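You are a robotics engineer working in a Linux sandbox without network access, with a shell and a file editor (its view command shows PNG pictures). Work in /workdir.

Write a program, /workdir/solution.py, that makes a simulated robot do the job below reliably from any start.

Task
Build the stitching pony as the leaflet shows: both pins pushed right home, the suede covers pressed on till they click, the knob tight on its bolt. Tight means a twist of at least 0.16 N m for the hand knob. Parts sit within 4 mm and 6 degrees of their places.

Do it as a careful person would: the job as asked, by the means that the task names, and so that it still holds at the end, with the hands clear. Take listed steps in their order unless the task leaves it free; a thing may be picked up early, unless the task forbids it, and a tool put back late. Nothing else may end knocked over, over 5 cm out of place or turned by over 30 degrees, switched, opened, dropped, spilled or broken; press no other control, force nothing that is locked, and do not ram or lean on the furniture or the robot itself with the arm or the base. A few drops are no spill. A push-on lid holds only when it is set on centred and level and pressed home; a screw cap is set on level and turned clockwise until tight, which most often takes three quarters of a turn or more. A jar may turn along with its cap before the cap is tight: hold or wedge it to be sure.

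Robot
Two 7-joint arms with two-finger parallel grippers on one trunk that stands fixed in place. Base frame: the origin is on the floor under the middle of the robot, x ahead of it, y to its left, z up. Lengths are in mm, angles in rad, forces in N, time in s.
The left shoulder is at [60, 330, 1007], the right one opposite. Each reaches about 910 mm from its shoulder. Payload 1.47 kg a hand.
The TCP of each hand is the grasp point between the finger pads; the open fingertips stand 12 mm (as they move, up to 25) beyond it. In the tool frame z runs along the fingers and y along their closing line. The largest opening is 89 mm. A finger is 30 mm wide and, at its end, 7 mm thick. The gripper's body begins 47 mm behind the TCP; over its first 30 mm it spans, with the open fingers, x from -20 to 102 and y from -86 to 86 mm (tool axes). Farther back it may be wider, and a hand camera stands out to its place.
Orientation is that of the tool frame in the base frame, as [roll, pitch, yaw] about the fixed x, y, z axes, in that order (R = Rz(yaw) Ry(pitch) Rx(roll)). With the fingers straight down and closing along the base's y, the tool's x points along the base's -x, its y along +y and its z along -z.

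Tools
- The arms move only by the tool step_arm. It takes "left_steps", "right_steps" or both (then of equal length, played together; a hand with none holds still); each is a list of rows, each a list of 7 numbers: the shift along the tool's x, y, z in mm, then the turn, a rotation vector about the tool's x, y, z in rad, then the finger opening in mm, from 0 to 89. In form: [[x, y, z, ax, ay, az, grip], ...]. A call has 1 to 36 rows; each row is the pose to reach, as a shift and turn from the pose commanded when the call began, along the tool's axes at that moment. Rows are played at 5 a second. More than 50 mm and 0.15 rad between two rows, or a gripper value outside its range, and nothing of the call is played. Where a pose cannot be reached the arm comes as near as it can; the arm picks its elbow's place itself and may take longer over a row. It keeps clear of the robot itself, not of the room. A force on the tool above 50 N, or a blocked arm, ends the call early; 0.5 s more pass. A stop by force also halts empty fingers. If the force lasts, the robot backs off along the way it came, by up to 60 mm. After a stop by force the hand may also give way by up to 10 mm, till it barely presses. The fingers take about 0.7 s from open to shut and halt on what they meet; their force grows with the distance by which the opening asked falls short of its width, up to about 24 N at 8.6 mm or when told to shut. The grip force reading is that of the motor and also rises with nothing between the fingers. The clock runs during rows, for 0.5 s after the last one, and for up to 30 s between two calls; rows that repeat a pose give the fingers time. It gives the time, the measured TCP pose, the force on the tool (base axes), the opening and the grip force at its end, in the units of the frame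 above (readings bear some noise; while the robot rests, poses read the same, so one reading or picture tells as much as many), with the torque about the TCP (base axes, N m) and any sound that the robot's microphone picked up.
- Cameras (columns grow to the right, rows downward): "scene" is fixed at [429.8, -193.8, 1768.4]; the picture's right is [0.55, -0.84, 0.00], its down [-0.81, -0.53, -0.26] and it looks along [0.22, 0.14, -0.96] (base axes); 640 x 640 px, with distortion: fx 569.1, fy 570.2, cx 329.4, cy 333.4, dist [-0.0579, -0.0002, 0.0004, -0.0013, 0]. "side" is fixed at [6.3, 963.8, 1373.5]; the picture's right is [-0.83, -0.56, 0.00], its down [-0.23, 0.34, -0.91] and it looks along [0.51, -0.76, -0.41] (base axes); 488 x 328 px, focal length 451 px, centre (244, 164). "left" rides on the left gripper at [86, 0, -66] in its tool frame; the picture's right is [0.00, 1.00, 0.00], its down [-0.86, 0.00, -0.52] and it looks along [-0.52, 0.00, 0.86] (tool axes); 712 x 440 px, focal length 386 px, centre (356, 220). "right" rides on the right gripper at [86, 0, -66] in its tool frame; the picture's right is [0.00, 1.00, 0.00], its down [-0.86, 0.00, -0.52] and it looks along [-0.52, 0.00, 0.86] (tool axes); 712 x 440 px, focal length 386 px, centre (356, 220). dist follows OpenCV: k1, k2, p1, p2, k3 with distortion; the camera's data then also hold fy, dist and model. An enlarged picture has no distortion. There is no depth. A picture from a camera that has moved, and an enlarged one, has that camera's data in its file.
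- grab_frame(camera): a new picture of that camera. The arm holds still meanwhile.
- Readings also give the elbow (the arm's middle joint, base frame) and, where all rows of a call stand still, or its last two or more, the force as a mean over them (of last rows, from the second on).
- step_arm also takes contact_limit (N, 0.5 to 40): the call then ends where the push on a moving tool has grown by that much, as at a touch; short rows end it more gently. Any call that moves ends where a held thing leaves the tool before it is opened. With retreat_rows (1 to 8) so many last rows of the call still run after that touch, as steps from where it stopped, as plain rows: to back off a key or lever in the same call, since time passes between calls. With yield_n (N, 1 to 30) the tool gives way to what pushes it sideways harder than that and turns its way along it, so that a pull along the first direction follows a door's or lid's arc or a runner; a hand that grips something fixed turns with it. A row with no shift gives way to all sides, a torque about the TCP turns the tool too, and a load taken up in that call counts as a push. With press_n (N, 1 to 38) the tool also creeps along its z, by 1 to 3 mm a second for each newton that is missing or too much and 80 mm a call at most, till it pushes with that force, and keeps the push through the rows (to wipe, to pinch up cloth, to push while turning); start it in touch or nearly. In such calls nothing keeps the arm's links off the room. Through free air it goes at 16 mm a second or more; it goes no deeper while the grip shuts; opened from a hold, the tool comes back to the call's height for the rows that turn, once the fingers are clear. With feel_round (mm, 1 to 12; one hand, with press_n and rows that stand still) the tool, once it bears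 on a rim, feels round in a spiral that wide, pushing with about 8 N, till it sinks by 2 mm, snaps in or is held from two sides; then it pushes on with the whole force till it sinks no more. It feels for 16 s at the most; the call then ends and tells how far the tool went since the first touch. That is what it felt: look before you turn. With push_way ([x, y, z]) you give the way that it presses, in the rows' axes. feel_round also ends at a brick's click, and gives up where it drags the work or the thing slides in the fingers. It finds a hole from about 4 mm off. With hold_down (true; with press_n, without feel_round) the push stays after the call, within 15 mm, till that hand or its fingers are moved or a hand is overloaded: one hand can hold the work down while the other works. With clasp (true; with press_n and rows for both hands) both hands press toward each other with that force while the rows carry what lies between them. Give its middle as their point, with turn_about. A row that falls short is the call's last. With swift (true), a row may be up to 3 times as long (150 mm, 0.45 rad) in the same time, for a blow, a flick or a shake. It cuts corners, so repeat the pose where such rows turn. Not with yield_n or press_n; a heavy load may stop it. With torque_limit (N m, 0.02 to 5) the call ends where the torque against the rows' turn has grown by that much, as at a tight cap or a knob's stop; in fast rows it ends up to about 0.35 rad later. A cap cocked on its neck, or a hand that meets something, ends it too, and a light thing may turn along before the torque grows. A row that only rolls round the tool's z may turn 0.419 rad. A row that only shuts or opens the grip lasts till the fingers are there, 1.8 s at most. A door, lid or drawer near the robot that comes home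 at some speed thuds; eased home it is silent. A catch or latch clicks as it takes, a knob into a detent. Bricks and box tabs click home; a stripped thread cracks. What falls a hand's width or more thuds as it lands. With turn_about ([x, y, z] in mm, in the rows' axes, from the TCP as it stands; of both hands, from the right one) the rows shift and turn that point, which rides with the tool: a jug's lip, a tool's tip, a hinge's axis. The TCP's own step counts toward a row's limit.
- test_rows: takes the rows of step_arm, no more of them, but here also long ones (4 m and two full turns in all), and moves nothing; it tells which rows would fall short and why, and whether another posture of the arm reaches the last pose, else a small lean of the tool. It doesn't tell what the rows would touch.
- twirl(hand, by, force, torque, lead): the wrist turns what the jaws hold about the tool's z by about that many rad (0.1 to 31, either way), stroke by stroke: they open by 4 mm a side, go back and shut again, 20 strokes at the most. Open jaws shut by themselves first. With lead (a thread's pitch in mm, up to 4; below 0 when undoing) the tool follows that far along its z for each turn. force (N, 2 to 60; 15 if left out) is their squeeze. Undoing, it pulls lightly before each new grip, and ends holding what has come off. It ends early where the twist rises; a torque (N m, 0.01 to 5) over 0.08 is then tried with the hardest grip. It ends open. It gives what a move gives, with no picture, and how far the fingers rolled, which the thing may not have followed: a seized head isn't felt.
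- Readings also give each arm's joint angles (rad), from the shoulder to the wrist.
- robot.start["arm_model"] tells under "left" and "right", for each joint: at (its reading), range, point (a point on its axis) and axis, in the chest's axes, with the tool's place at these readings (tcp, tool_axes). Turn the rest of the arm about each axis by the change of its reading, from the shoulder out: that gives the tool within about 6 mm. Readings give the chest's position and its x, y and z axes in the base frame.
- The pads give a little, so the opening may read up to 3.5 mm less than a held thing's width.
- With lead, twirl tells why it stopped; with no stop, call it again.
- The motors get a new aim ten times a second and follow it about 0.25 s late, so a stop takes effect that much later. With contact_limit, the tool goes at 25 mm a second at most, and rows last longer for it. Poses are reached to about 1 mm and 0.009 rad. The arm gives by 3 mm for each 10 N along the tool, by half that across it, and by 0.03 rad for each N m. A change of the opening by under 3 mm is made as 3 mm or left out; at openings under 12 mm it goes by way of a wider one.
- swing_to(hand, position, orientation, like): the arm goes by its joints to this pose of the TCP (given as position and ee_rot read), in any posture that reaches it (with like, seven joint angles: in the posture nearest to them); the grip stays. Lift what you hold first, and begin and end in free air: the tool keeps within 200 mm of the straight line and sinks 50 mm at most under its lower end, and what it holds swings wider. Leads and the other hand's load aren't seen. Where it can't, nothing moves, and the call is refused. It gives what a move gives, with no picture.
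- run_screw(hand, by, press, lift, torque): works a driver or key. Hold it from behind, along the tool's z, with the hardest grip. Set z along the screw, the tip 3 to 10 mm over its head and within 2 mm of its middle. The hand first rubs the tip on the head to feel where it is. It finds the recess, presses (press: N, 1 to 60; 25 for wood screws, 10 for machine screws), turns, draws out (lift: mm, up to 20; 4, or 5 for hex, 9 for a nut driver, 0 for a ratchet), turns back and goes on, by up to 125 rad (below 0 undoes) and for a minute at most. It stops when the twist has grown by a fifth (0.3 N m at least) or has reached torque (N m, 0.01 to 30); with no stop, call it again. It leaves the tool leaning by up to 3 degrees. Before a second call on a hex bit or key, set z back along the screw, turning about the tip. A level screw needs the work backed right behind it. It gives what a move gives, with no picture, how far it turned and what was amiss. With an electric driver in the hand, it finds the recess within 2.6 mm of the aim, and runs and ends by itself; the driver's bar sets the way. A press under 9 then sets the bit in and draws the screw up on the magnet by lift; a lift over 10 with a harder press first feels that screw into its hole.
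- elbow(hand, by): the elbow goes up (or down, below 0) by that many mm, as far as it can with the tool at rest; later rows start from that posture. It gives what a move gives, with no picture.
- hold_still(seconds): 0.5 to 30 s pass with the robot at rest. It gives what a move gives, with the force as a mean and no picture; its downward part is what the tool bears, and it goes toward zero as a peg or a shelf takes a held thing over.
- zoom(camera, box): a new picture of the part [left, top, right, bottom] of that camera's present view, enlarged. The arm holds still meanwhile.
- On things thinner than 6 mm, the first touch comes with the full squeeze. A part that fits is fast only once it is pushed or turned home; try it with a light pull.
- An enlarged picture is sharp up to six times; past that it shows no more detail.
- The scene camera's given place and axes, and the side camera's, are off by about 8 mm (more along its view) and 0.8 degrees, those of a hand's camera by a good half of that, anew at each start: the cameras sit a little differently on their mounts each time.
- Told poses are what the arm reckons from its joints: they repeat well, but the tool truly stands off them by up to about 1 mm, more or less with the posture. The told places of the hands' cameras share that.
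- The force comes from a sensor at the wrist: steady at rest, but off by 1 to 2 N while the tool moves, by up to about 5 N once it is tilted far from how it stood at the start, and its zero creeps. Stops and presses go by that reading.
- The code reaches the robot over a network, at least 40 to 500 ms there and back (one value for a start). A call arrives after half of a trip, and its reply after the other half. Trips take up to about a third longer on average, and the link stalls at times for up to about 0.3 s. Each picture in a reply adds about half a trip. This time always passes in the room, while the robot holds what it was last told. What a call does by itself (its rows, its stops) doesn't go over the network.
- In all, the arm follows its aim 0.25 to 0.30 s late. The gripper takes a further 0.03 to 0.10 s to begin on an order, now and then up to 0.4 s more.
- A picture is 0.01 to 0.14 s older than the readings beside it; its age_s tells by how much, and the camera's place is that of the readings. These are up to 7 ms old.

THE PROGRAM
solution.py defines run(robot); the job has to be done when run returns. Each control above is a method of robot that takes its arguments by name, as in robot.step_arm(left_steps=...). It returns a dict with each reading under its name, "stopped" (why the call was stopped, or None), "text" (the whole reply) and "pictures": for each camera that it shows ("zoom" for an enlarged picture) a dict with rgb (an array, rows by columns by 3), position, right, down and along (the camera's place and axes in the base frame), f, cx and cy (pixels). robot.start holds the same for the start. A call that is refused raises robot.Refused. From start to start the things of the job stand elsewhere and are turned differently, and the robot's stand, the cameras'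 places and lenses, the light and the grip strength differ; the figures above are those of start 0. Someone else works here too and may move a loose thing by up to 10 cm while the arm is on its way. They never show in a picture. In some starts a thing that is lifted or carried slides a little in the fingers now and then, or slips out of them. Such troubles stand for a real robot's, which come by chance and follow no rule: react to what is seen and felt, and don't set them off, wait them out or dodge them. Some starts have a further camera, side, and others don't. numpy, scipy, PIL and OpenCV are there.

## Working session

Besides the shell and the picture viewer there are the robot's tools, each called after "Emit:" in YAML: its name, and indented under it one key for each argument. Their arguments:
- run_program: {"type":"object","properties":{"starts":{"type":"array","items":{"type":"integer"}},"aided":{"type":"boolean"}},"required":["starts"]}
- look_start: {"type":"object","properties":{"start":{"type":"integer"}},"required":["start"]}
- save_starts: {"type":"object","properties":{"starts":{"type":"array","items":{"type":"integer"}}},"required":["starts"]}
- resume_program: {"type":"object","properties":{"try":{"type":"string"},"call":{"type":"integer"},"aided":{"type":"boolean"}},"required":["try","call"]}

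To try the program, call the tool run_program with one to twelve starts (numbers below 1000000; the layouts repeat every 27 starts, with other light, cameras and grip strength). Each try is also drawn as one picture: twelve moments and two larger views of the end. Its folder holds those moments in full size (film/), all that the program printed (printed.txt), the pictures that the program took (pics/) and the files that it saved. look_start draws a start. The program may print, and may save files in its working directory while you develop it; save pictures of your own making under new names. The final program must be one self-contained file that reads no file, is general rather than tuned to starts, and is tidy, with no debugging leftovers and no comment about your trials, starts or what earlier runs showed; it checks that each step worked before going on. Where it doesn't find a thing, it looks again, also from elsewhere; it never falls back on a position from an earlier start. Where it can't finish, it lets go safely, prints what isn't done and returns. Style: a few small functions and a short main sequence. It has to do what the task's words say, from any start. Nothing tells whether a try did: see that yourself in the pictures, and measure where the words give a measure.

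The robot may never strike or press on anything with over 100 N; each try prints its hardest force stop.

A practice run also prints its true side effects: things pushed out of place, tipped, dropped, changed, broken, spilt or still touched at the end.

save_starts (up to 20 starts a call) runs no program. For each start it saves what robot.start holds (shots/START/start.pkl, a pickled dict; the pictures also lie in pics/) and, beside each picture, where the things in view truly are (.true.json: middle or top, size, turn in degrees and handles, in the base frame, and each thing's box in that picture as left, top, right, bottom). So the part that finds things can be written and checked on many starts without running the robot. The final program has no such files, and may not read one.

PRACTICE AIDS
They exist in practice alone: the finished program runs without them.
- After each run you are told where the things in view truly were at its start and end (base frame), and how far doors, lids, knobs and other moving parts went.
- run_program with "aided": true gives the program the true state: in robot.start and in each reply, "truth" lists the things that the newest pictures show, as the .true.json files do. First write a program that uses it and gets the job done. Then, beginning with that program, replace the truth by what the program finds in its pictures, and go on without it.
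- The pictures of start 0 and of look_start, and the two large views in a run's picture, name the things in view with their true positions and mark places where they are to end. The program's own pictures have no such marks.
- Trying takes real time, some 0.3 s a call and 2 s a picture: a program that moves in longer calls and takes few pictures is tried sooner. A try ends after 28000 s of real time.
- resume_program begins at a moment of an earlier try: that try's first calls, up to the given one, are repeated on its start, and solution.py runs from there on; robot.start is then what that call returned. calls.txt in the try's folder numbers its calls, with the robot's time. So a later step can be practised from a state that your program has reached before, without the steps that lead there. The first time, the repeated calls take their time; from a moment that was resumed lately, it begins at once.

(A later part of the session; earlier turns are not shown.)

Emit:
run_program:
  starts: [108,149,177,205,233,261,289,300,355,383]
  aided: false

```text
start 108: the program ran to its end; ended at 1423 s after 988 calls; force stops 0; side effects: none; picture: runs/054_start108/film.png
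truly, at the start (base frame, mm): pony base middle [711.0, 20.0, 769.0], turned -2.0 degrees; spacer block middle [859.0, -212.0, 768.0], turned 39.0 degrees; pony jaw middle [718.0, 304.0, 842.0], turned -90.0 degrees; red headed pin middle [638.0, 343.0, 765.0], turned -179.0 degrees; pony jaw middle [752.0, 269.0, 844.0], turned -87.0 degrees; red headed pin middle [590.0, -333.0, 765.0], turned 178.0 degrees; carriage bolt middle [570.0, 301.0, 765.0], turned 20.0 degrees; wide washer middle [670.0, -215.0, 763.0], turned -180.0 degrees; reel post middle [670.0, -370.0, 784.0], turned 90.0 degrees; waxed thread reel middle [717.0, -372.0, 772.0], turned -35.0 degrees; round wax cake middle [758.0, -241.0, 762.0], turned -118.0 degrees; suede jaw cover middle [807.0, 193.0, 755.0], turned 3.0 degrees; suede jaw cover middle [699.0, 167.0, 754.0], turned -87.0 degrees; hand knob middle [671.0, -258.0, 762.0], turned 71.0 degrees; pony parts board middle [685.0, -290.0, 754.0], turned -90.0 degrees; jaw board middle [666.0, 296.0, 758.0], turned -87.0 degrees
truly, at the end (base frame, mm): pony base middle [605.0, 0.0, 769.0], turned -90.0 degrees; spacer block middle [605.0, 0.0, 786.0], turned 90.0 degrees; pony jaw middle [605.0, -17.0, 861.0], turned 90.0 degrees; red headed pin middle [617.0, 17.0, 782.0], turned 123.0 degrees; pony jaw middle [605.0, 16.0, 861.0], turned -90.0 degrees; red headed pin middle [593.0, -17.0, 782.0], turned 0.0 degrees; carriage bolt middle [606.0, -5.0, 864.0], turned -89.0 degrees; wide washer middle [606.0, -35.0, 863.0], turned -179.0 degrees; reel post middle [605.0, 100.0, 781.0], turned -16.0 degrees; waxed thread reel middle [604.0, 100.0, 781.0], turned 5.0 degrees; round wax cake middle [605.0, -100.0, 759.0], turned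 -43.0 degrees; suede jaw cover middle [605.0, -9.0, 949.0], turned -90.0 degrees; suede jaw cover middle [605.0, 8.0, 949.0], turned 90.0 degrees; hand knob middle [606.0, -51.0, 863.0], turned 178.0 degrees
Starting this step afresh: the jaw slipped out of the left hand
Starting this step afresh: the pin doesn't go in
The pony is built.

start 149: the program ran to its end; ended at 1545 s after 899 calls; force stops 0; side effects: none; picture: runs/054_start149/film.png
truly, at the start (base frame, mm): pony base middle [660.0, -129.0, 769.0], turned 166.0 degrees; spacer block middle [794.0, -287.0, 772.0], turned 51.0 degrees; pony jaw middle [661.0, 246.0, 763.0], turned -32.0 degrees; red headed pin middle [662.0, 293.0, 756.0], turned 145.0 degrees; pony jaw middle [723.0, 167.0, 844.0], turned -91.0 degrees; red headed pin middle [537.0, -422.0, 765.0], turned 176.0 degrees; carriage bolt middle [544.0, 207.0, 765.0], turned 37.0 degrees; wide washer middle [621.0, -307.0, 763.0], turned 178.0 degrees; reel post middle [615.0, -462.0, 784.0], turned 88.0 degrees; waxed thread reel middle [715.0, -466.0, 772.0], turned 88.0 degrees; round wax cake middle [718.0, -386.0, 762.0], turned 88.0 degrees; suede jaw cover middle [749.0, 28.0, 747.0], turned 44.0 degrees; suede jaw cover middle [571.0, 70.0, 755.0], turned -91.0 degrees; hand knob middle [618.0, -382.0, 762.0], turned 88.0 degrees; jaw board middle [639.0, 196.0, 758.0], turned -91.0 degrees; pony parts board middle [633.0, -383.0, 754.0], turned -92.0 degrees
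truly, at the end (base frame, mm): pony base middle [551.0, -115.0, 769.0], turned -92.0 degrees; spacer block middle [551.0, -115.0, 786.0], turned 87.0 degrees; pony jaw middle [552.0, -99.0, 861.0], turned -93.0 degrees; red headed pin middle [564.0, -98.0, 782.0], turned 158.0 degrees; pony jaw middle [550.0, -131.0, 861.0], turned 88.0 degrees; red headed pin middle [538.0, -131.0, 782.0], turned -3.0 degrees; carriage bolt middle [551.0, -120.0, 864.0], turned 177.0 degrees; wide washer middle [550.0, -150.0, 863.0], turned 178.0 degrees; reel post middle [555.0, -15.0, 781.0], turned 115.0 degrees; waxed thread reel middle [555.0, -16.0, 781.0], turned 102.0 degrees; round wax cake middle [547.0, -215.0, 759.0], turned -157.0 degrees; suede jaw cover middle [551.0, -123.0, 949.0], turned 87.0 degrees; suede jaw cover middle [551.0, -107.0, 949.0], turned 87.0 degrees; hand knob middle [549.0, -166.0, 863.0], turned -1.0 degrees
The pony is built.

start 177: the program ran to its end; ended at 3575 s after 2029 calls; force stops 0; side effects: none; picture: runs/054_start177/film.png
truly, at the start (base frame, mm): pony base middle [632.0, 5.0, 769.0], turned 114.0 degrees; spacer block middle [734.0, -204.0, 768.0], turned 123.0 degrees; pony jaw middle [681.0, 347.0, 844.0], turned 121.0 degrees; red headed pin middle [565.0, 361.0, 768.0], turned 58.0 degrees; pony jaw middle [594.0, 403.0, 753.0], turned 107.0 degrees; red headed pin middle [464.0, -319.0, 765.0], turned 179.0 degrees; carriage bolt middle [497.0, 302.0, 765.0], turned 37.0 degrees; wide washer middle [543.0, -200.0, 763.0], turned -179.0 degrees; reel post middle [544.0, -355.0, 784.0], turned 91.0 degrees; waxed thread reel middle [644.0, -354.0, 772.0], turned 91.0 degrees; round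 wax cake middle [606.0, -256.0, 762.0], turned -12.0 degrees; suede jaw cover middle [742.0, 214.0, 754.0], turned 4.0 degrees; suede jaw cover middle [645.0, 201.0, 756.0], turned -114.0 degrees; hand knob middle [546.0, -258.0, 762.0], turned 163.0 degrees; jaw board middle [592.0, 300.0, 758.0], turned -86.0 degrees; pony parts board middle [558.0, -275.0, 754.0], turned -89.0 degrees
truly, at the end (base frame, mm): pony base middle [610.0, 10.0, 769.0], turned -90.0 degrees; spacer block middle [610.0, 10.0, 786.0], turned 90.0 degrees; pony jaw middle [610.0, -6.0, 861.0], turned 90.0 degrees; red headed pin middle [622.0, 28.0, 782.0], turned -179.0 degrees; pony jaw middle [610.0, 27.0, 861.0], turned -90.0 degrees; red headed pin middle [599.0, -7.0, 782.0], turned 0.0 degrees; carriage bolt middle [611.0, 45.0, 863.0], turned 30.0 degrees; wide washer middle [543.0, -200.0, 763.0], turned -179.0 degrees; reel post middle [544.0, -355.0, 784.0], turned 91.0 degrees; waxed thread reel middle [644.0, -354.0, 772.0], turned 91.0 degrees; round wax cake middle [606.0, -256.0, 762.0], turned -12.0 degrees; suede jaw cover middle [610.0, 19.0, 949.0], turned 89.0 degrees; suede jaw cover middle [610.0, 2.0, 949.0], turned -90.0 degrees; hand knob middle [546.0, -258.0, 762.0], turned 163.0 degrees
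Starting this step afresh: the spacer slipped out of the right hand
Starting this step afresh: the jaw isn't where it was
Starting this step afresh: the bolt isn't where it was
Starting this step afresh: the bolt is nowhere to be seen
Starting this step afresh: the bolt isn't where it was
Starting this step afresh: the bolt is nowhere to be seen
Starting this step afresh: the bolt is nowhere to be seen
Starting this step afresh: the bolt is nowhere to be seen
Starting this step afresh: the bolt is nowhere to be seen
Starting this step afresh: the bolt is nowhere to be seen
Starting this step afresh: the bolt is nowhere to be seen
Starting this step afresh: the bolt is nowhere to be seen
Starting this step afresh: the bolt is nowhere to be seen
Starting this step afresh: the bolt is nowhere to be seen
Starting this step afresh: the bolt is nowhere to be seen
Starting this step afresh: the bolt is nowhere to be seen
Starting this step afresh: the bolt is nowhere to be seen
Starting this step afresh: the bolt is nowhere to be seen
Starting this step afresh: the bolt is nowhere to be seen
Starting this step afresh: the bolt is nowhere to be seen
Starting this step afresh: the bolt is nowhere to be seen
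Stopped, as it failed too often. Not done: bolt, washer, knob, wax, post, reel

start 205: the program ran to its end; ended at 1668 s after 1049 calls; force stops 0; side effects: none; picture: runs/054_start205/film.png
truly, at the start (base frame, mm): pony base middle [648.0, 36.0, 769.0], turned 7.0 degrees; spacer block middle [732.0, -72.0, 768.0], turned 173.0 degrees; pony jaw middle [525.0, 337.0, 770.0], turned -178.0 degrees; red headed pin middle [590.0, 384.0, 765.0], turned 4.0 degrees; pony jaw middle [703.0, 314.0, 844.0], turned -87.0 degrees; red headed pin middle [540.0, -283.0, 765.0], turned 178.0 degrees; carriage bolt middle [522.0, 341.0, 765.0], turned -80.0 degrees; wide washer middle [620.0, -165.0, 763.0], turned -180.0 degrees; reel post middle [620.0, -320.0, 784.0], turned 90.0 degrees; waxed thread reel middle [720.0, -320.0, 772.0], turned 90.0 degrees; round wax cake middle [698.0, -227.0, 762.0], turned -160.0 degrees; suede jaw cover middle [758.0, 200.0, 747.0], turned 74.0 degrees; suede jaw cover middle [621.0, 252.0, 761.0], turned -87.0 degrees; hand knob middle [591.0, -215.0, 762.0], turned -42.0 degrees; jaw board middle [617.0, 336.0, 758.0], turned -87.0 degrees; pony parts board middle [635.0, -240.0, 754.0], turned -90.0 degrees
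truly, at the end (base frame, mm): pony base middle [555.0, 47.0, 769.0], turned -91.0 degrees; spacer block middle [555.0, 47.0, 786.0], turned 89.0 degrees; pony jaw middle [554.0, 30.0, 861.0], turned 89.0 degrees; red headed pin middle [567.0, 63.0, 782.0], turned 0.0 degrees; pony jaw middle [555.0, 63.0, 861.0], turned -91.0 degrees; red headed pin middle [543.0, 30.0, 782.0], turned -1.0 degrees; carriage bolt middle [554.0, 42.0, 864.0], turned -91.0 degrees; wide washer middle [554.0, 12.0, 863.0], turned 180.0 degrees; reel post middle [556.0, 147.0, 781.0], turned 39.0 degrees; waxed thread reel middle [556.0, 147.0, 781.0], turned 127.0 degrees; round wax cake middle [552.0, -53.0, 759.0], turned -55.0 degrees; suede jaw cover middle [555.0, 38.0, 949.0], turned 88.0 degrees; suede jaw cover middle [555.0, 55.0, 949.0], turned 88.0 degrees; hand knob middle [553.0, -5.0, 863.0], turned 0.0 degrees
Starting this step afresh: the right hand got no good hold on the jaw
Starting this step afresh: the washer slipped out of the right hand
Starting this step afresh: the post doesn't go in
The pony is built.

start 233: the program ran to its end; ended at 1361 s after 853 calls; force stops 0; side effects: none; picture: runs/054_start233/film.png
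truly, at the start (base frame, mm): pony base middle [715.0, -50.0, 769.0], turned -90.0 degrees; spacer block middle [812.0, -106.0, 768.0], turned -56.0 degrees; pony jaw middle [750.0, 296.0, 844.0], turned -94.0 degrees; red headed pin middle [640.0, 290.0, 765.0], turned 174.0 degrees; pony jaw middle [695.0, 243.0, 844.0], turned 125.0 degrees; red headed pin middle [590.0, -383.0, 765.0], turned 178.0 degrees; carriage bolt middle [567.0, 256.0, 765.0], turned 54.0 degrees; wide washer middle [670.0, -265.0, 763.0], turned -180.0 degrees; reel post middle [670.0, -420.0, 784.0], turned 90.0 degrees; waxed thread reel middle [745.0, -428.0, 772.0], turned -49.0 degrees; round wax cake middle [762.0, -361.0, 762.0], turned 178.0 degrees; suede jaw cover middle [852.0, 129.0, 747.0], turned -179.0 degrees; suede jaw cover middle [654.0, 155.0, 761.0], turned -94.0 degrees; hand knob middle [667.0, -365.0, 762.0], turned 173.0 degrees; jaw board middle [661.0, 240.0, 758.0], turned -94.0 degrees; pony parts board middle [685.0, -340.0, 754.0], turned -90.0 degrees
truly, at the end (base frame, mm): pony base middle [599.0, -46.0, 769.0], turned -91.0 degrees; spacer block middle [599.0, -46.0, 786.0], turned -91.0 degrees; pony jaw middle [599.0, -62.0, 861.0], turned 89.0 degrees; red headed pin middle [612.0, -29.0, 782.0], turned 178.0 degrees; pony jaw middle [599.0, -30.0, 861.0], turned -91.0 degrees; red headed pin middle [587.0, -63.0, 782.0], turned -1.0 degrees; carriage bolt middle [599.0, -51.0, 864.0], turned -91.0 degrees; wide washer middle [599.0, -81.0, 863.0], turned 180.0 degrees; reel post middle [601.0, 55.0, 781.0], turned -19.0 degrees; waxed thread reel middle [601.0, 55.0, 781.0], turned 179.0 degrees; round wax cake middle [597.0, -145.0,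 759.0], turned -59.0 degrees; suede jaw cover middle [599.0, -55.0, 949.0], turned -91.0 degrees; suede jaw cover middle [599.0, -38.0, 949.0], turned -91.0 degrees; hand knob middle [599.0, -97.0, 863.0], turned -1.0 degrees
The pony is built.

start 261: the program ran to its end; ended at 1566 s after 794 calls; force stops 0; side effects: none; picture: runs/054_start261/film.png
truly, at the start (base frame, mm): pony base middle [707.0, -165.0, 769.0], turned 99.0 degrees; spacer block middle [748.0, -359.0, 777.0], turned 62.0 degrees; pony jaw middle [763.0, 177.0, 774.0], turned 101.0 degrees; red headed pin middle [610.0, 188.0, 765.0], turned 178.0 degrees; pony jaw middle [486.0, 154.0, 754.0], turned -69.0 degrees; red headed pin middle [540.0, -483.0, 765.0], turned 178.0 degrees; carriage bolt middle [540.0, 149.0, 765.0], turned -32.0 degrees; wide washer middle [620.0, -365.0, 763.0], turned -180.0 degrees; reel post middle [620.0, -520.0, 784.0], turned 90.0 degrees; waxed thread reel middle [720.0, -520.0, 772.0], turned 90.0 degrees; round wax cake middle [685.0, -430.0, 762.0], turned 81.0 degrees; suede jaw cover middle [779.0, 29.0, 747.0], turned -14.0 degrees; suede jaw cover middle [626.0, 85.0, 756.0], turned 65.0 degrees; hand knob middle [617.0, -411.0, 762.0], turned 24.0 degrees; jaw board middle [635.0, 140.0, 758.0], turned -90.0 degrees; pony parts board middle [635.0, -440.0, 754.0], turned -90.0 degrees
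truly, at the end (base frame, mm): pony base middle [556.0, -153.0, 769.0], turned -91.0 degrees; spacer block middle [556.0, -154.0, 786.0], turned 89.0 degrees; pony jaw middle [556.0, -170.0, 861.0], turned 89.0 degrees; red headed pin middle [568.0, -136.0, 782.0], turned 101.0 degrees; pony jaw middle [556.0, -137.0, 861.0], turned -91.0 degrees; red headed pin middle [544.0, -170.0, 782.0], turned 0.0 degrees; carriage bolt middle [556.0, -158.0, 864.0], turned 179.0 degrees; wide washer middle [555.0, -188.0, 863.0], turned 180.0 degrees; reel post middle [558.0, -54.0, 781.0], turned 95.0 degrees; waxed thread reel middle [558.0, -54.0, 781.0], turned 104.0 degrees; round wax cake middle [556.0, -253.0, 759.0], turned 166.0 degrees; suede jaw cover middle [556.0, -146.0, 948.0], turned 89.0 degrees; suede jaw cover middle [556.0, -162.0, 949.0], turned -91.0 degrees; hand knob middle [555.0, -205.0, 863.0], turned -1.0 degrees
The pony is built.

start 289: the program ran to its end; ended at 1715 s after 1182 calls; force stops 0; side effects: none; picture: runs/054_start289/film.png
truly, at the start (base frame, mm): pony base middle [624.0, 38.0, 769.0], turned -161.0 degrees; spacer block middle [673.0, -78.0, 755.0], turned -55.0 degrees; pony jaw middle [670.0, 403.0, 844.0], turned -90.0 degrees; red headed pin middle [560.0, 388.0, 765.0], turned 178.0 degrees; pony jaw middle [695.0, 342.0, 844.0], turned -109.0 degrees; red headed pin middle [477.0, -283.0, 765.0], turned 176.0 degrees; carriage bolt middle [490.0, 349.0, 765.0], turned 17.0 degrees; wide washer middle [561.0, -167.0, 763.0], turned 178.0 degrees; reel post middle [556.0, -322.0, 784.0], turned 88.0 degrees; waxed thread reel middle [656.0, -325.0, 772.0], turned 88.0 degrees; round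 wax cake middle [653.0, -205.0, 762.0], turned 96.0 degrees; suede jaw cover middle [667.0, 282.0, 756.0], turned -63.0 degrees; suede jaw cover middle [516.0, 208.0, 754.0], turned -90.0 degrees; hand knob middle [580.0, -214.0, 762.0], turned -72.0 degrees; jaw board middle [585.0, 340.0, 758.0], turned -90.0 degrees
truly, at the end (base frame, mm): pony base middle [513.0, 23.0, 769.0], turned -90.0 degrees; spacer block middle [512.0, 23.0, 786.0], turned -90.0 degrees; pony jaw middle [513.0, 6.0, 861.0], turned 90.0 degrees; red headed pin middle [524.0, 40.0, 782.0], turned 0.0 degrees; pony jaw middle [512.0, 39.0, 861.0], turned -89.0 degrees; red headed pin middle [500.0, 5.0, 782.0], turned 0.0 degrees; carriage bolt middle [513.0, 18.0, 864.0], turned -89.0 degrees; wide washer middle [513.0, -12.0, 863.0], turned -179.0 degrees; reel post middle [513.0, 123.0, 781.0], turned 104.0 degrees; waxed thread reel middle [513.0, 124.0, 781.0], turned 112.0 degrees; round wax cake middle [513.0, -76.0, 759.0], turned -167.0 degrees; suede jaw cover middle [512.0, 14.0, 949.0], turned 90.0 degrees; suede jaw cover middle [513.0, 31.0, 949.0], turned 91.0 degrees; hand knob middle [514.0, -28.0, 863.0], turned 3.0 degrees
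Starting this step afresh: the bolt doesn't go in
Starting this step afresh: the bolt doesn't go in
The pony is built.

start 300: the program ran to its end; ended at 1371 s after 871 calls; force stops 0; side effects: none; picture: runs/054_start300/film.png
truly, at the start (base frame, mm): pony base middle [708.0, -38.0, 769.0], turned -146.0 degrees; spacer block middle [817.0, -246.0, 777.0], turned -172.0 degrees; pony jaw middle [768.0, 283.0, 844.0], turned -90.0 degrees; red headed pin middle [658.0, 268.0, 765.0], turned 179.0 degrees; pony jaw middle [708.0, 199.0, 844.0], turned 145.0 degrees; red headed pin middle [571.0, -333.0, 765.0], turned 166.0 degrees; carriage bolt middle [589.0, 228.0, 765.0], turned 16.0 degrees; wide washer middle [675.0, -236.0, 763.0], turned 167.0 degrees; reel post middle [641.0, -387.0, 784.0], turned 77.0 degrees; waxed thread reel middle [697.0, -375.0, 772.0], turned -32.0 degrees; round wax cake middle [756.0, -331.0, 762.0], turned 77.0 degrees; suede jaw cover middle [858.0, 204.0, 747.0], turned -147.0 degrees; suede jaw cover middle [684.0, 135.0, 761.0], turned -90.0 degrees; hand knob middle [659.0, -309.0, 762.0], turned 77.0 degrees; jaw board middle [684.0, 220.0, 758.0], turned -90.0 degrees
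truly, at the end (base frame, mm): pony base middle [731.0, -64.0, 769.0], turned -93.0 degrees; spacer block middle [730.0, -64.0, 786.0], turned -93.0 degrees; pony jaw middle [731.0, -49.0, 861.0], turned -93.0 degrees; red headed pin middle [743.0, -46.0, 782.0], turned 175.0 degrees; pony jaw middle [729.0, -80.0, 861.0], turned 87.0 degrees; red headed pin middle [717.0, -81.0, 782.0], turned -3.0 degrees; carriage bolt middle [730.0, -69.0, 864.0], turned 178.0 degrees; wide washer middle [729.0, -99.0, 863.0], turned 179.0 degrees; reel post middle [735.0, 36.0, 781.0], turned 139.0 degrees; waxed thread reel middle [735.0, 36.0, 781.0], turned -6.0 degrees; round wax cake middle [726.0, -164.0, 759.0], turned -167.0 degrees; suede jaw cover middle [730.0, -73.0, 949.0], turned -93.0 degrees; suede jaw cover middle [731.0, -58.0, 948.0], turned -93.0 degrees; hand knob middle [729.0, -116.0, 863.0], turned 175.0 degrees
Starting this step afresh: the base isn't where it was
The pony is built.

start 355: the program ran to its end; ended at 1324 s after 857 calls; force stops 0; side effects: none; picture: runs/054_start355/film.png
truly, at the start (base frame, mm): pony base middle [565.0, 60.0, 769.0], turned 153.0 degrees; spacer block middle [693.0, -164.0, 768.0], turned -171.0 degrees; pony jaw middle [644.0, 381.0, 844.0], turned 93.0 degrees; red headed pin middle [515.0, 370.0, 765.0], turned -178.0 degrees; pony jaw middle [650.0, 312.0, 778.0], turned -141.0 degrees; red headed pin middle [418.0, -295.0, 765.0], turned -173.0 degrees; carriage bolt middle [447.0, 327.0, 765.0], turned -4.0 degrees; wide washer middle [479.0, -166.0, 763.0], turned -171.0 degrees; reel post middle [502.0, -319.0, 784.0], turned 99.0 degrees; waxed thread reel middle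 [601.0, -304.0, 772.0], turned 99.0 degrees; round wax cake middle [556.0, -192.0, 762.0], turned -67.0 degrees; suede jaw cover middle [698.0, 227.0, 753.0], turned 3.0 degrees; suede jaw cover middle [508.0, 261.0, 756.0], turned -137.0 degrees; hand knob middle [519.0, -260.0, 762.0], turned -107.0 degrees; pony parts board middle [505.0, -238.0, 754.0], turned -81.0 degrees; jaw board middle [543.0, 323.0, 758.0], turned -87.0 degrees
truly, at the end (base frame, mm): pony base middle [570.0, 51.0, 769.0], turned -90.0 degrees; spacer block middle [570.0, 51.0, 786.0], turned -90.0 degrees; pony jaw middle [570.0, 67.0, 861.0], turned -90.0 degrees; red headed pin middle [582.0, 69.0, 782.0], turned 180.0 degrees; pony jaw middle [570.0, 35.0, 861.0], turned 90.0 degrees; red headed pin middle [558.0, 34.0, 782.0], turned 0.0 degrees; carriage bolt middle [570.0, 46.0, 864.0], turned 180.0 degrees; wide washer middle [570.0, 16.0, 863.0], turned -180.0 degrees; reel post middle [570.0, 151.0, 781.0], turned 73.0 degrees; waxed thread reel middle [570.0, 150.0, 781.0], turned 4.0 degrees; round wax cake middle [570.0, -48.0, 759.0], turned 14.0 degrees; suede jaw cover middle [570.0, 59.0, 949.0], turned 90.0 degrees; suede jaw cover middle [570.0, 42.0, 949.0], turned 90.0 degrees; hand knob middle [570.0, -1.0, 863.0], turned 178.0 degrees; jaw board middle [542.0, 323.0, 758.0], turned -87.0 degrees; pony parts board middle [505.0, -238.0, 754.0], turned -81.0 degrees
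The pony is built.

start 383: the program ran to its end; ended at 1647 s after 874 calls; force stops 0; side effects: none; picture: runs/054_start383/film.png
truly, at the start (base frame, mm): pony base middle [703.0, -98.0, 769.0], turned -180.0 degrees; spacer block middle [744.0, -236.0, 755.0], turned 121.0 degrees; pony jaw middle [724.0, 294.0, 777.0], turned -79.0 degrees; red headed pin middle [597.0, 227.0, 765.0], turned -171.0 degrees; pony jaw middle [719.0, 174.0, 844.0], turned -79.0 degrees; red headed pin middle [548.0, -425.0, 765.0], turned 174.0 degrees; carriage bolt middle [535.0, 176.0, 765.0], turned 23.0 degrees; wide washer middle [637.0, -313.0, 763.0], turned 176.0 degrees; reel post middle [625.0, -468.0, 784.0], turned 86.0 degrees; waxed thread reel middle [725.0, -475.0, 772.0], turned 86.0 degrees; round wax cake middle [672.0, -442.0, 762.0], turned 95.0 degrees; suede jaw cover middle [788.0, 69.0, 752.0], turned -13.0 degrees; suede jaw cover middle [646.0, 101.0, 761.0], turned -79.0 degrees; hand knob middle [660.0, -367.0, 762.0], turned 58.0 degrees; pony parts board middle [646.0, -389.0, 754.0], turned -94.0 degrees
truly, at the end (base frame, mm): pony base middle [558.0, -115.0, 769.0], turned -90.0 degrees; spacer block middle [558.0, -116.0, 786.0], turned -90.0 degrees; pony jaw middle [558.0, -99.0, 861.0], turned -90.0 degrees; red headed pin middle [570.0, -97.0, 782.0], turned 139.0 degrees; pony jaw middle [558.0, -132.0, 861.0], turned 90.0 degrees; red headed pin middle [546.0, -133.0, 782.0], turned 0.0 degrees; carriage bolt middle [559.0, -120.0, 864.0], turned -179.0 degrees; wide washer middle [559.0, -150.0, 863.0], turned -178.0 degrees; reel post middle [558.0, -16.0, 781.0], turned -40.0 degrees; waxed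 thread reel middle [559.0, -16.0, 781.0], turned 77.0 degrees; round wax cake middle [558.0, -215.0, 759.0], turned -91.0 degrees; suede jaw cover middle [558.0, -124.0, 949.0], turned -90.0 degrees; suede jaw cover middle [558.0, -107.0, 949.0], turned -90.0 degrees; hand knob middle [559.0, -167.0, 863.0], turned 3.0 degrees
The pony is built.
```

```bash
cd /workdir; md5sum solution.py; wc -l solution.py; ls runs | grep 054; ls runs/054_start177 runs/054_start177/pics | head -80; cat runs/054_start177/printed.txt
```

```text
81a766dcd7cc046ebab2c34d0045609e  solution.py
2188 solution.py
054_start108
054_start149
054_start177
054_start205
054_start233
054_start261
054_start289
054_start300
054_start355
054_start383
runs/054_start177:
calls.txt
film
film.png
pics
printed.txt
solution.py

runs/054_start177/pics:
000_left.json
000_left.png
000_right.json
000_right.png
000_scene.json
000_scene.png
000_side.json
000_side.png
004_zoom.json
004_zoom.png
005_zoom.json
005_zoom.png
006_zoom.json
006_zoom.png
007_zoom.json
007_zoom.png
010_left.json
010_left.png
012_left.json
012_left.png
015_left.json
015_left.png
017_left.json
017_left.png
021_left.json
021_left.png
023_left.json
023_left.png
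029_right.json
029_right.png
031_right.json
031_right.png
034_right.json
034_right.png
036_right.json
036_right.png
039_right.json
039_right.png
041_right.json
041_right.png
044_right.json
044_right.png
047_right.json
047_right.png
051_right.json
051_right.png
058_left.json
058_left.png
062_left.json
062_left.png
065_left.json
065_left.png
070_right.json
070_right.png
074_right.json
074_right.png
079_right.json
079_right.png
085_right.json
085_right.png
088_right.json
088_right.png
090_right.json
090_right.png
093_right.json
093_right.png
1000_right.json
1000_right.png
1002_right.json
1002_right.png
1005_right.json
Starting this step afresh: the spacer slipped out of the right hand
Starting this step afresh: the jaw isn't where it was
Starting this step afresh: the bolt isn't where it was
Starting this step afresh: the bolt is nowhere to be seen
Starting this step afresh: the bolt isn't where it was
Starting this step afresh: the bolt is nowhere to be seen
Starting this step afresh: the bolt is nowhere to be seen
Starting this step afresh: the bolt is nowhere to be seen
Starting this step afresh: the bolt is nowhere to be seen
Starting this step afresh: the bolt is nowhere to be seen
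Starting this step afresh: the bolt is nowhere to be seen
Starting this step afresh: the bolt is nowhere to be seen
Starting this step afresh: the bolt is nowhere to be seen
Starting this step afresh: the bolt is nowhere to be seen
Starting this step afresh: the bolt is nowhere to be seen
Starting this step afresh: the bolt is nowhere to be seen
Starting this step afresh: the bolt is nowhere to be seen
Starting this step afresh: the bolt is nowhere to be seen
Starting this step afresh: the bolt is nowhere to be seen
Starting this step afresh: the bolt is nowhere to be seen
Starting this step afresh: the bolt is nowhere to be seen
Stopped, as it failed too often. Not done: bolt, washer, knob, wax, post, reel
```

View /workdir/runs/054_start177/film.png

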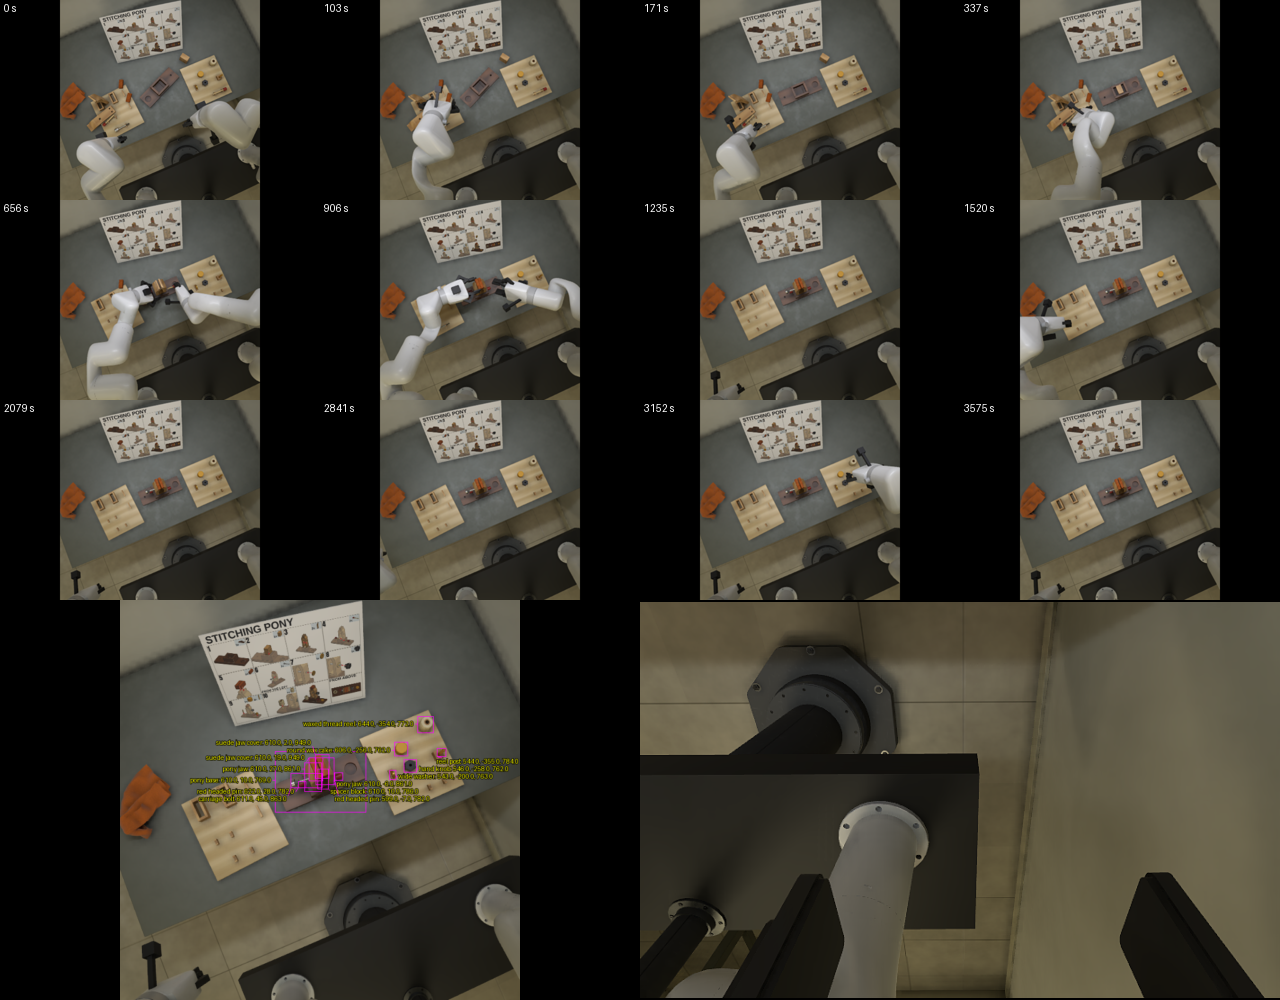

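```bash
cd /workdir; awk '{print}' runs/054_start177/calls.txt | cut -c1-200 | awk 'NR>=380 && NR<=560' | head -200
```

```text
380 740.3 s grab_frame
381 746.5 s swing_to
382 748.5 s swing_to
383 750.4 s swing_to
384 751.9 s step_arm
385 754.4 s swing_to
386 756.2 s swing_to
387 757.9 s swing_to
388 760.3 s swing_to
389 760.6 s grab_frame
390 762.2 s step_arm
391 764.7 s step_arm
392 766.9 s step_arm
393 769.4 s step_arm
394 769.8 s grab_frame
395 772.7 s swing_to
396 774.1 s swing_to
397 776.2 s swing_to
398 778.6 s swing_to
399 781.2 s swing_to
400 783.6 s swing_to
401 783.9 s grab_frame
402 784.4 s grab_frame
403 785.0 s grab_frame
404 785.5 s zoom
405 788.0 s step_arm
406 788.4 s grab_frame
407 788.9 s grab_frame
408 789.4 s zoom
409 791.8 s step_arm
410 796.7 s step_arm
411 797.0 s grab_frame
412 797.5 s grab_frame
413 798.0 s zoom
414 800.8 s step_arm
415 802.5 s step_arm
416 804.6 s step_arm
417 805.0 s grab_frame
418 805.5 s grab_frame
419 806.0 s zoom
420 809.9 s swing_to
421 813.1 s swing_to
422 813.5 s grab_frame
423 815.7 s swing_to
424 817.5 s swing_to
425 817.9 s grab_frame
426 824.2 s swing_to
427 824.6 s grab_frame
428 826.2 s step_arm
429 828.7 s step_arm
430 830.0 s step_arm
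431 832.5 s step_arm
432 832.9 s grab_frame
433 835.8 s swing_to
434 837.1 s swing_to
435 837.4 s grab_frame
436 839.2 s step_arm
437 839.6 s grab_frame
438 841.2 s step_arm
439 843.2 s step_arm
440 843.5 s grab_frame
441 845.2 s step_arm
442 847.3 s step_arm
443 850.0 s swing_to
444 850.4 s grab_frame
445 854.5 s swing_to
446 854.9 s grab_frame
447 859.1 s step_arm
448 862.8 s swing_to
449 866.5 s swing_to
450 866.8 s grab_frame
451 868.4 s step_arm
452 870.9 s step_arm
453 872.9 s step_arm
454 875.4 s step_arm
455 875.8 s grab_frame
456 878.2 s swing_to
457 879.8 s swing_to
458 881.2 s swing_to
459 882.6 s swing_to
460 885.3 s swing_to
461 887.6 s swing_to
462 888.0 s grab_frame
463 888.5 s grab_frame
464 889.0 s grab_frame
465 889.5 s zoom
466 892.2 s step_arm
467 892.5 s grab_frame
468 893.1 s grab_frame
469 893.6 s zoom
470 896.0 s step_arm
471 901.2 s step_arm
472 901.6 s grab_frame
473 902.1 s grab_frame
474 902.6 s zoom
475 905.5 s step_arm
476 907.2 s step_arm
477 909.4 s step_arm
478 911.4 s step_arm
479 911.8 s grab_frame
480 912.3 s grab_frame
481 912.8 s zoom
482 915.9 s swing_to
483 918.2 s swing_to
484 919.8 s swing_to
485 921.3 s swing_to
486 922.8 s swing_to
487 924.1 s swing_to
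488 925.8 s swing_to
489 927.5 s swing_to
490 927.8 s grab_frame
491 930.6 s swing_to
492 933.0 s swing_to
493 933.4 s grab_frame
494 941.8 s step_arm
495 943.6 s swing_to
496 945.4 s swing_to
497 945.7 s grab_frame
498 947.3 s step_arm
499 949.8 s step_arm
500 951.1 s step_arm
501 953.6 s step_arm
502 953.9 s grab_frame
503 956.0 s swing_to
504 958.8 s swing_to
505 961.3 s swing_to
506 962.8 s swing_to
507 963.1 s grab_frame
508 963.6 s grab_frame
509 964.2 s grab_frame
510 964.7 s zoom
511 967.8 s step_arm
512 969.6 s swing_to
513 972.4 s swing_to
514 975.1 s swing_to
515 975.5 s grab_frame
516 977.2 s step_arm
517 979.7 s step_arm
518 981.6 s step_arm
519 981.9 s grab_frame
520 982.5 s grab_frame
521 983.0 s zoom
522 985.5 s step_arm
523 988.4 s step_arm
524 989.7 s step_arm
525 991.0 s step_arm
526 991.4 s grab_frame
527 992.0 s grab_frame
528 992.5 s zoom
529 995.0 s step_arm
530 1000.1 s step_arm
531 1001.4 s step_arm
532 1002.7 s step_arm
533 1003.1 s grab_frame
534 1003.6 s grab_frame
535 1004.1 s zoom
536 1006.7 s step_arm
537 1008.4 s step_arm
538 1016.5 s step_arm
539 1024.6 s step_arm
540 1029.1 s step_arm
541 1030.3 s step_arm
542 1031.6 s step_arm
543 1032.0 s grab_frame
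544 1032.5 s grab_frame
545 1033.0 s zoom
546 1036.0 s step_arm
547 1037.7 s step_arm
548 1045.7 s step_arm
549 1053.8 s step_arm
550 1056.0 s step_arm
551 1057.6 s step_arm
552 1058.9 s step_arm
553 1059.2 s grab_frame
554 1059.7 s grab_frame
555 1060.3 s zoom
556 1063.4 s step_arm
557 1065.1 s step_arm
558 1073.2 s step_arm
559 1081.3 s step_arm
560 1083.5 s step_arm
```

```bash
cd /workdir; wc -l src/*; cat src/z_main.py; grep -n "isn't where it was\|nowhere to be seen" src/*
```

```text
   238 src/a_geometry.py
   107 src/b_parts.py
   157 src/c_vision.py
   239 src/d_find.py
    84 src/e_kinematics.py
   312 src/f_arms.py
   134 src/g_grasps.py
   198 src/h_look.py
   229 src/i_seats.py
   148 src/j_hands.py
   185 src/k_fitting.py
   157 src/z_main.py
  2188 total


# ---------------------------------------------------------------- the job

ORDER = ("spacer", "jaw", "jaw", "pin", "pin", "cover", "cover", "bolt", "washer", "knob", "wax", "post", "reel")
SHAKEN = 2  # how far a pin may work its way out before it is pushed again


def stage_load(arm, lift):
    """Put the load on a free spot that this hold can serve, letting go so high above it."""
    thing, choice, seats = arm.load, (inv(arm.hold)[None], np.array([arm.span]), np.zeros(1)), {}
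    for seat in stages(arm.cell, thing):
        seat.place = shift(0, 0, lift) @ seat.place
        seats[station := seat.station(arm, thing, choice)] = seat
        station.prices += seat.price / 2
    if seats and (plan := cheapest([(station, station) for station in seats])):
        put(plan, seats[plan.target])


def set_down(arm):
    """Put the load on a free spot, or failing that right below."""
    for lift in (0, 6, 14):
        with contextlib.suppress(Trouble):
            if arm.load:
                stage_load(arm, lift)
    if arm.load:
        if "reach" in (arm.line(shift(0, 0, TABLE - arm.T[2, 3]) @ arm.aim, 4, contact_limit=5) or ""):
            raise Trouble(f"there is no place to put the {arm.load.kind} down")
        let_go(arm)


def clear_hands(cell):
    """Let go of everything safely and park the arms."""
    for arm in sorted(cell.arms, key=lambda arm: bool(arm.load)):
        arm.reserve()
        if arm.span is not None and (not arm.load or arm.load.fast):
            let_go(arm)
        elif not arm.parked:
            arm.back_off()
        if arm.load:
            set_down(arm)
        with contextlib.suppress(Trouble):
            arm.park()
    cell.park()


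def fetch(cell, thing, seats):
    """Move a part to one of the seats; failing that, to a stage for a new grasp, or else make room round it. Gives the seat."""
    if thing.kind == "cover" and (other := stuck_in(cell, thing)):
        locate(cell, other)
        raise Trouble(f"the {other.kind} seems to be stuck in the cover")
    other = burden(cell, thing) or hindrance(cell, thing, seats)
    found = not other and plan_move(cell, thing, seats)
    if not found and (other := other or neighbour(cell, thing)):
        locate(cell, thing := other)
        found = plan_move(cell, thing, [])
    if not found:
        raise Trouble(f"no hand can get at the {thing.kind}")
    pick(found[0], thing)
    put(*found)
    return found[1]


def lay_base(cell):
    """Turn the base so that each hand can work on one of its ends. Gives whether it lies so."""
    locate(cell, cell.base)
    seats = base_seats(cell)
    if base_price(cell, cell.base.T) < seats[0].price + 1.5:
        cell.base.place = np.eye(4)
        return True
    fetch(cell, cell.base, seats)


def is_home(thing, seat):
    if thing.kind == "knob":
        return seat.short(thing) < -5
    return thing.fast if thing.kind == "cover" else seat.short(thing) < (7 if thing.kind in ("bolt", "washer") else 3.5)


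def install(cell, kind):
    """Work on the next loose part of this kind. Gives whether it is built."""
    thing, seats = next_part(cell, kind)
    cell.snapping = thing if kind == "cover" else None
    if not see_sunk(cell, thing, seats):
        locate(cell, thing)
        see_sunk(cell, thing, seats)
    seat = min(seats, key=lambda seat: seat.short(thing))
    if not thing.fast and (kind == "knob" or not is_home(thing, seat) and seat.short(thing) > ENOUGH.get(kind, 0)):
        if (seat := fetch(cell, thing, seats)) not in seats:
            return False
    if kind == "knob":
        tighten(cell, thing, seat)
    elif kind in ENOUGH and not thing.fast and (kind == "cover" or seat.short(thing) > 1.5) and seat.short(thing) < ENOUGH[kind] + 3:
        press(cell, thing, seat)
    if not is_home(thing, seat):
        raise Trouble(f"the {kind} isn't home")
    if kind != "knob":
        thing.T = cell.base.T @ seat.place
    cell.add(thing, seat.place)
    return True


def build(cell, kind):
    """Work toward one more part of this kind, on a base that lies well. Gives whether it is built."""
    return (cell.built("base") or lay_base(cell)) and install(cell, kind)


def mend(cell, pin):
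    """Push a pin in again if the work on the bolt has shaken it out. Gives whether it is home."""
    (seat,) = open_seats(cell, "pin", pin)
    if see_sunk(cell, pin, [seat]) and seat.short(pin) > SHAKEN:
        press(cell, pin, seat)
    return is_home(pin, seat)


def recover(cell, seen):
    """Clear the hands, and look again for what has got out of sight and for the base."""
    clear_hands(cell)
    if cell.built(*RESTS):
        locate(cell, cell.base)
    elif cell.built("base"):
        cell.base.place = None
    for thing in seen:
        if not thing.sure:
            with contextlib.suppress(Trouble):
                locate(cell, thing)


def persist(cell, step, *arguments):
    """Repeat a step until it tells that it is done, and start afresh after each trouble."""
    troubled = False
    for _ in range(20):
        try:
            if troubled:
                recover(cell, seen)
            troubled, seen = False, cell.known()
            if step(cell, *arguments):
                return
        except (Trouble, ValueError) as trouble:
            print(f"Starting this step afresh: {trouble}")
            troubled = True
    raise Trouble("it failed too often")


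def run(robot):
    cell = Cell(robot)
    try:
        persist(cell, survey)
        for kind in ORDER:
            persist(cell, build, kind)
            for pin in cell.built("pin") if kind == "knob" else ():
                persist(cell, mend, pin)
        print("The pony is built.")
    except Trouble as trouble:
        print(f"Stopped, as {trouble}. Not done:", ", ".join(ORDER[len(cell.built(*RESTS)):]))
    with contextlib.suppress(Trouble):
        clear_hands(cell)
src/h_look.py:198:    raise Trouble(f"the {thing.kind} is nowhere to be seen")
src/j_hands.py:16:        raise Trouble(f"the {thing.kind} isn't where it was")
```

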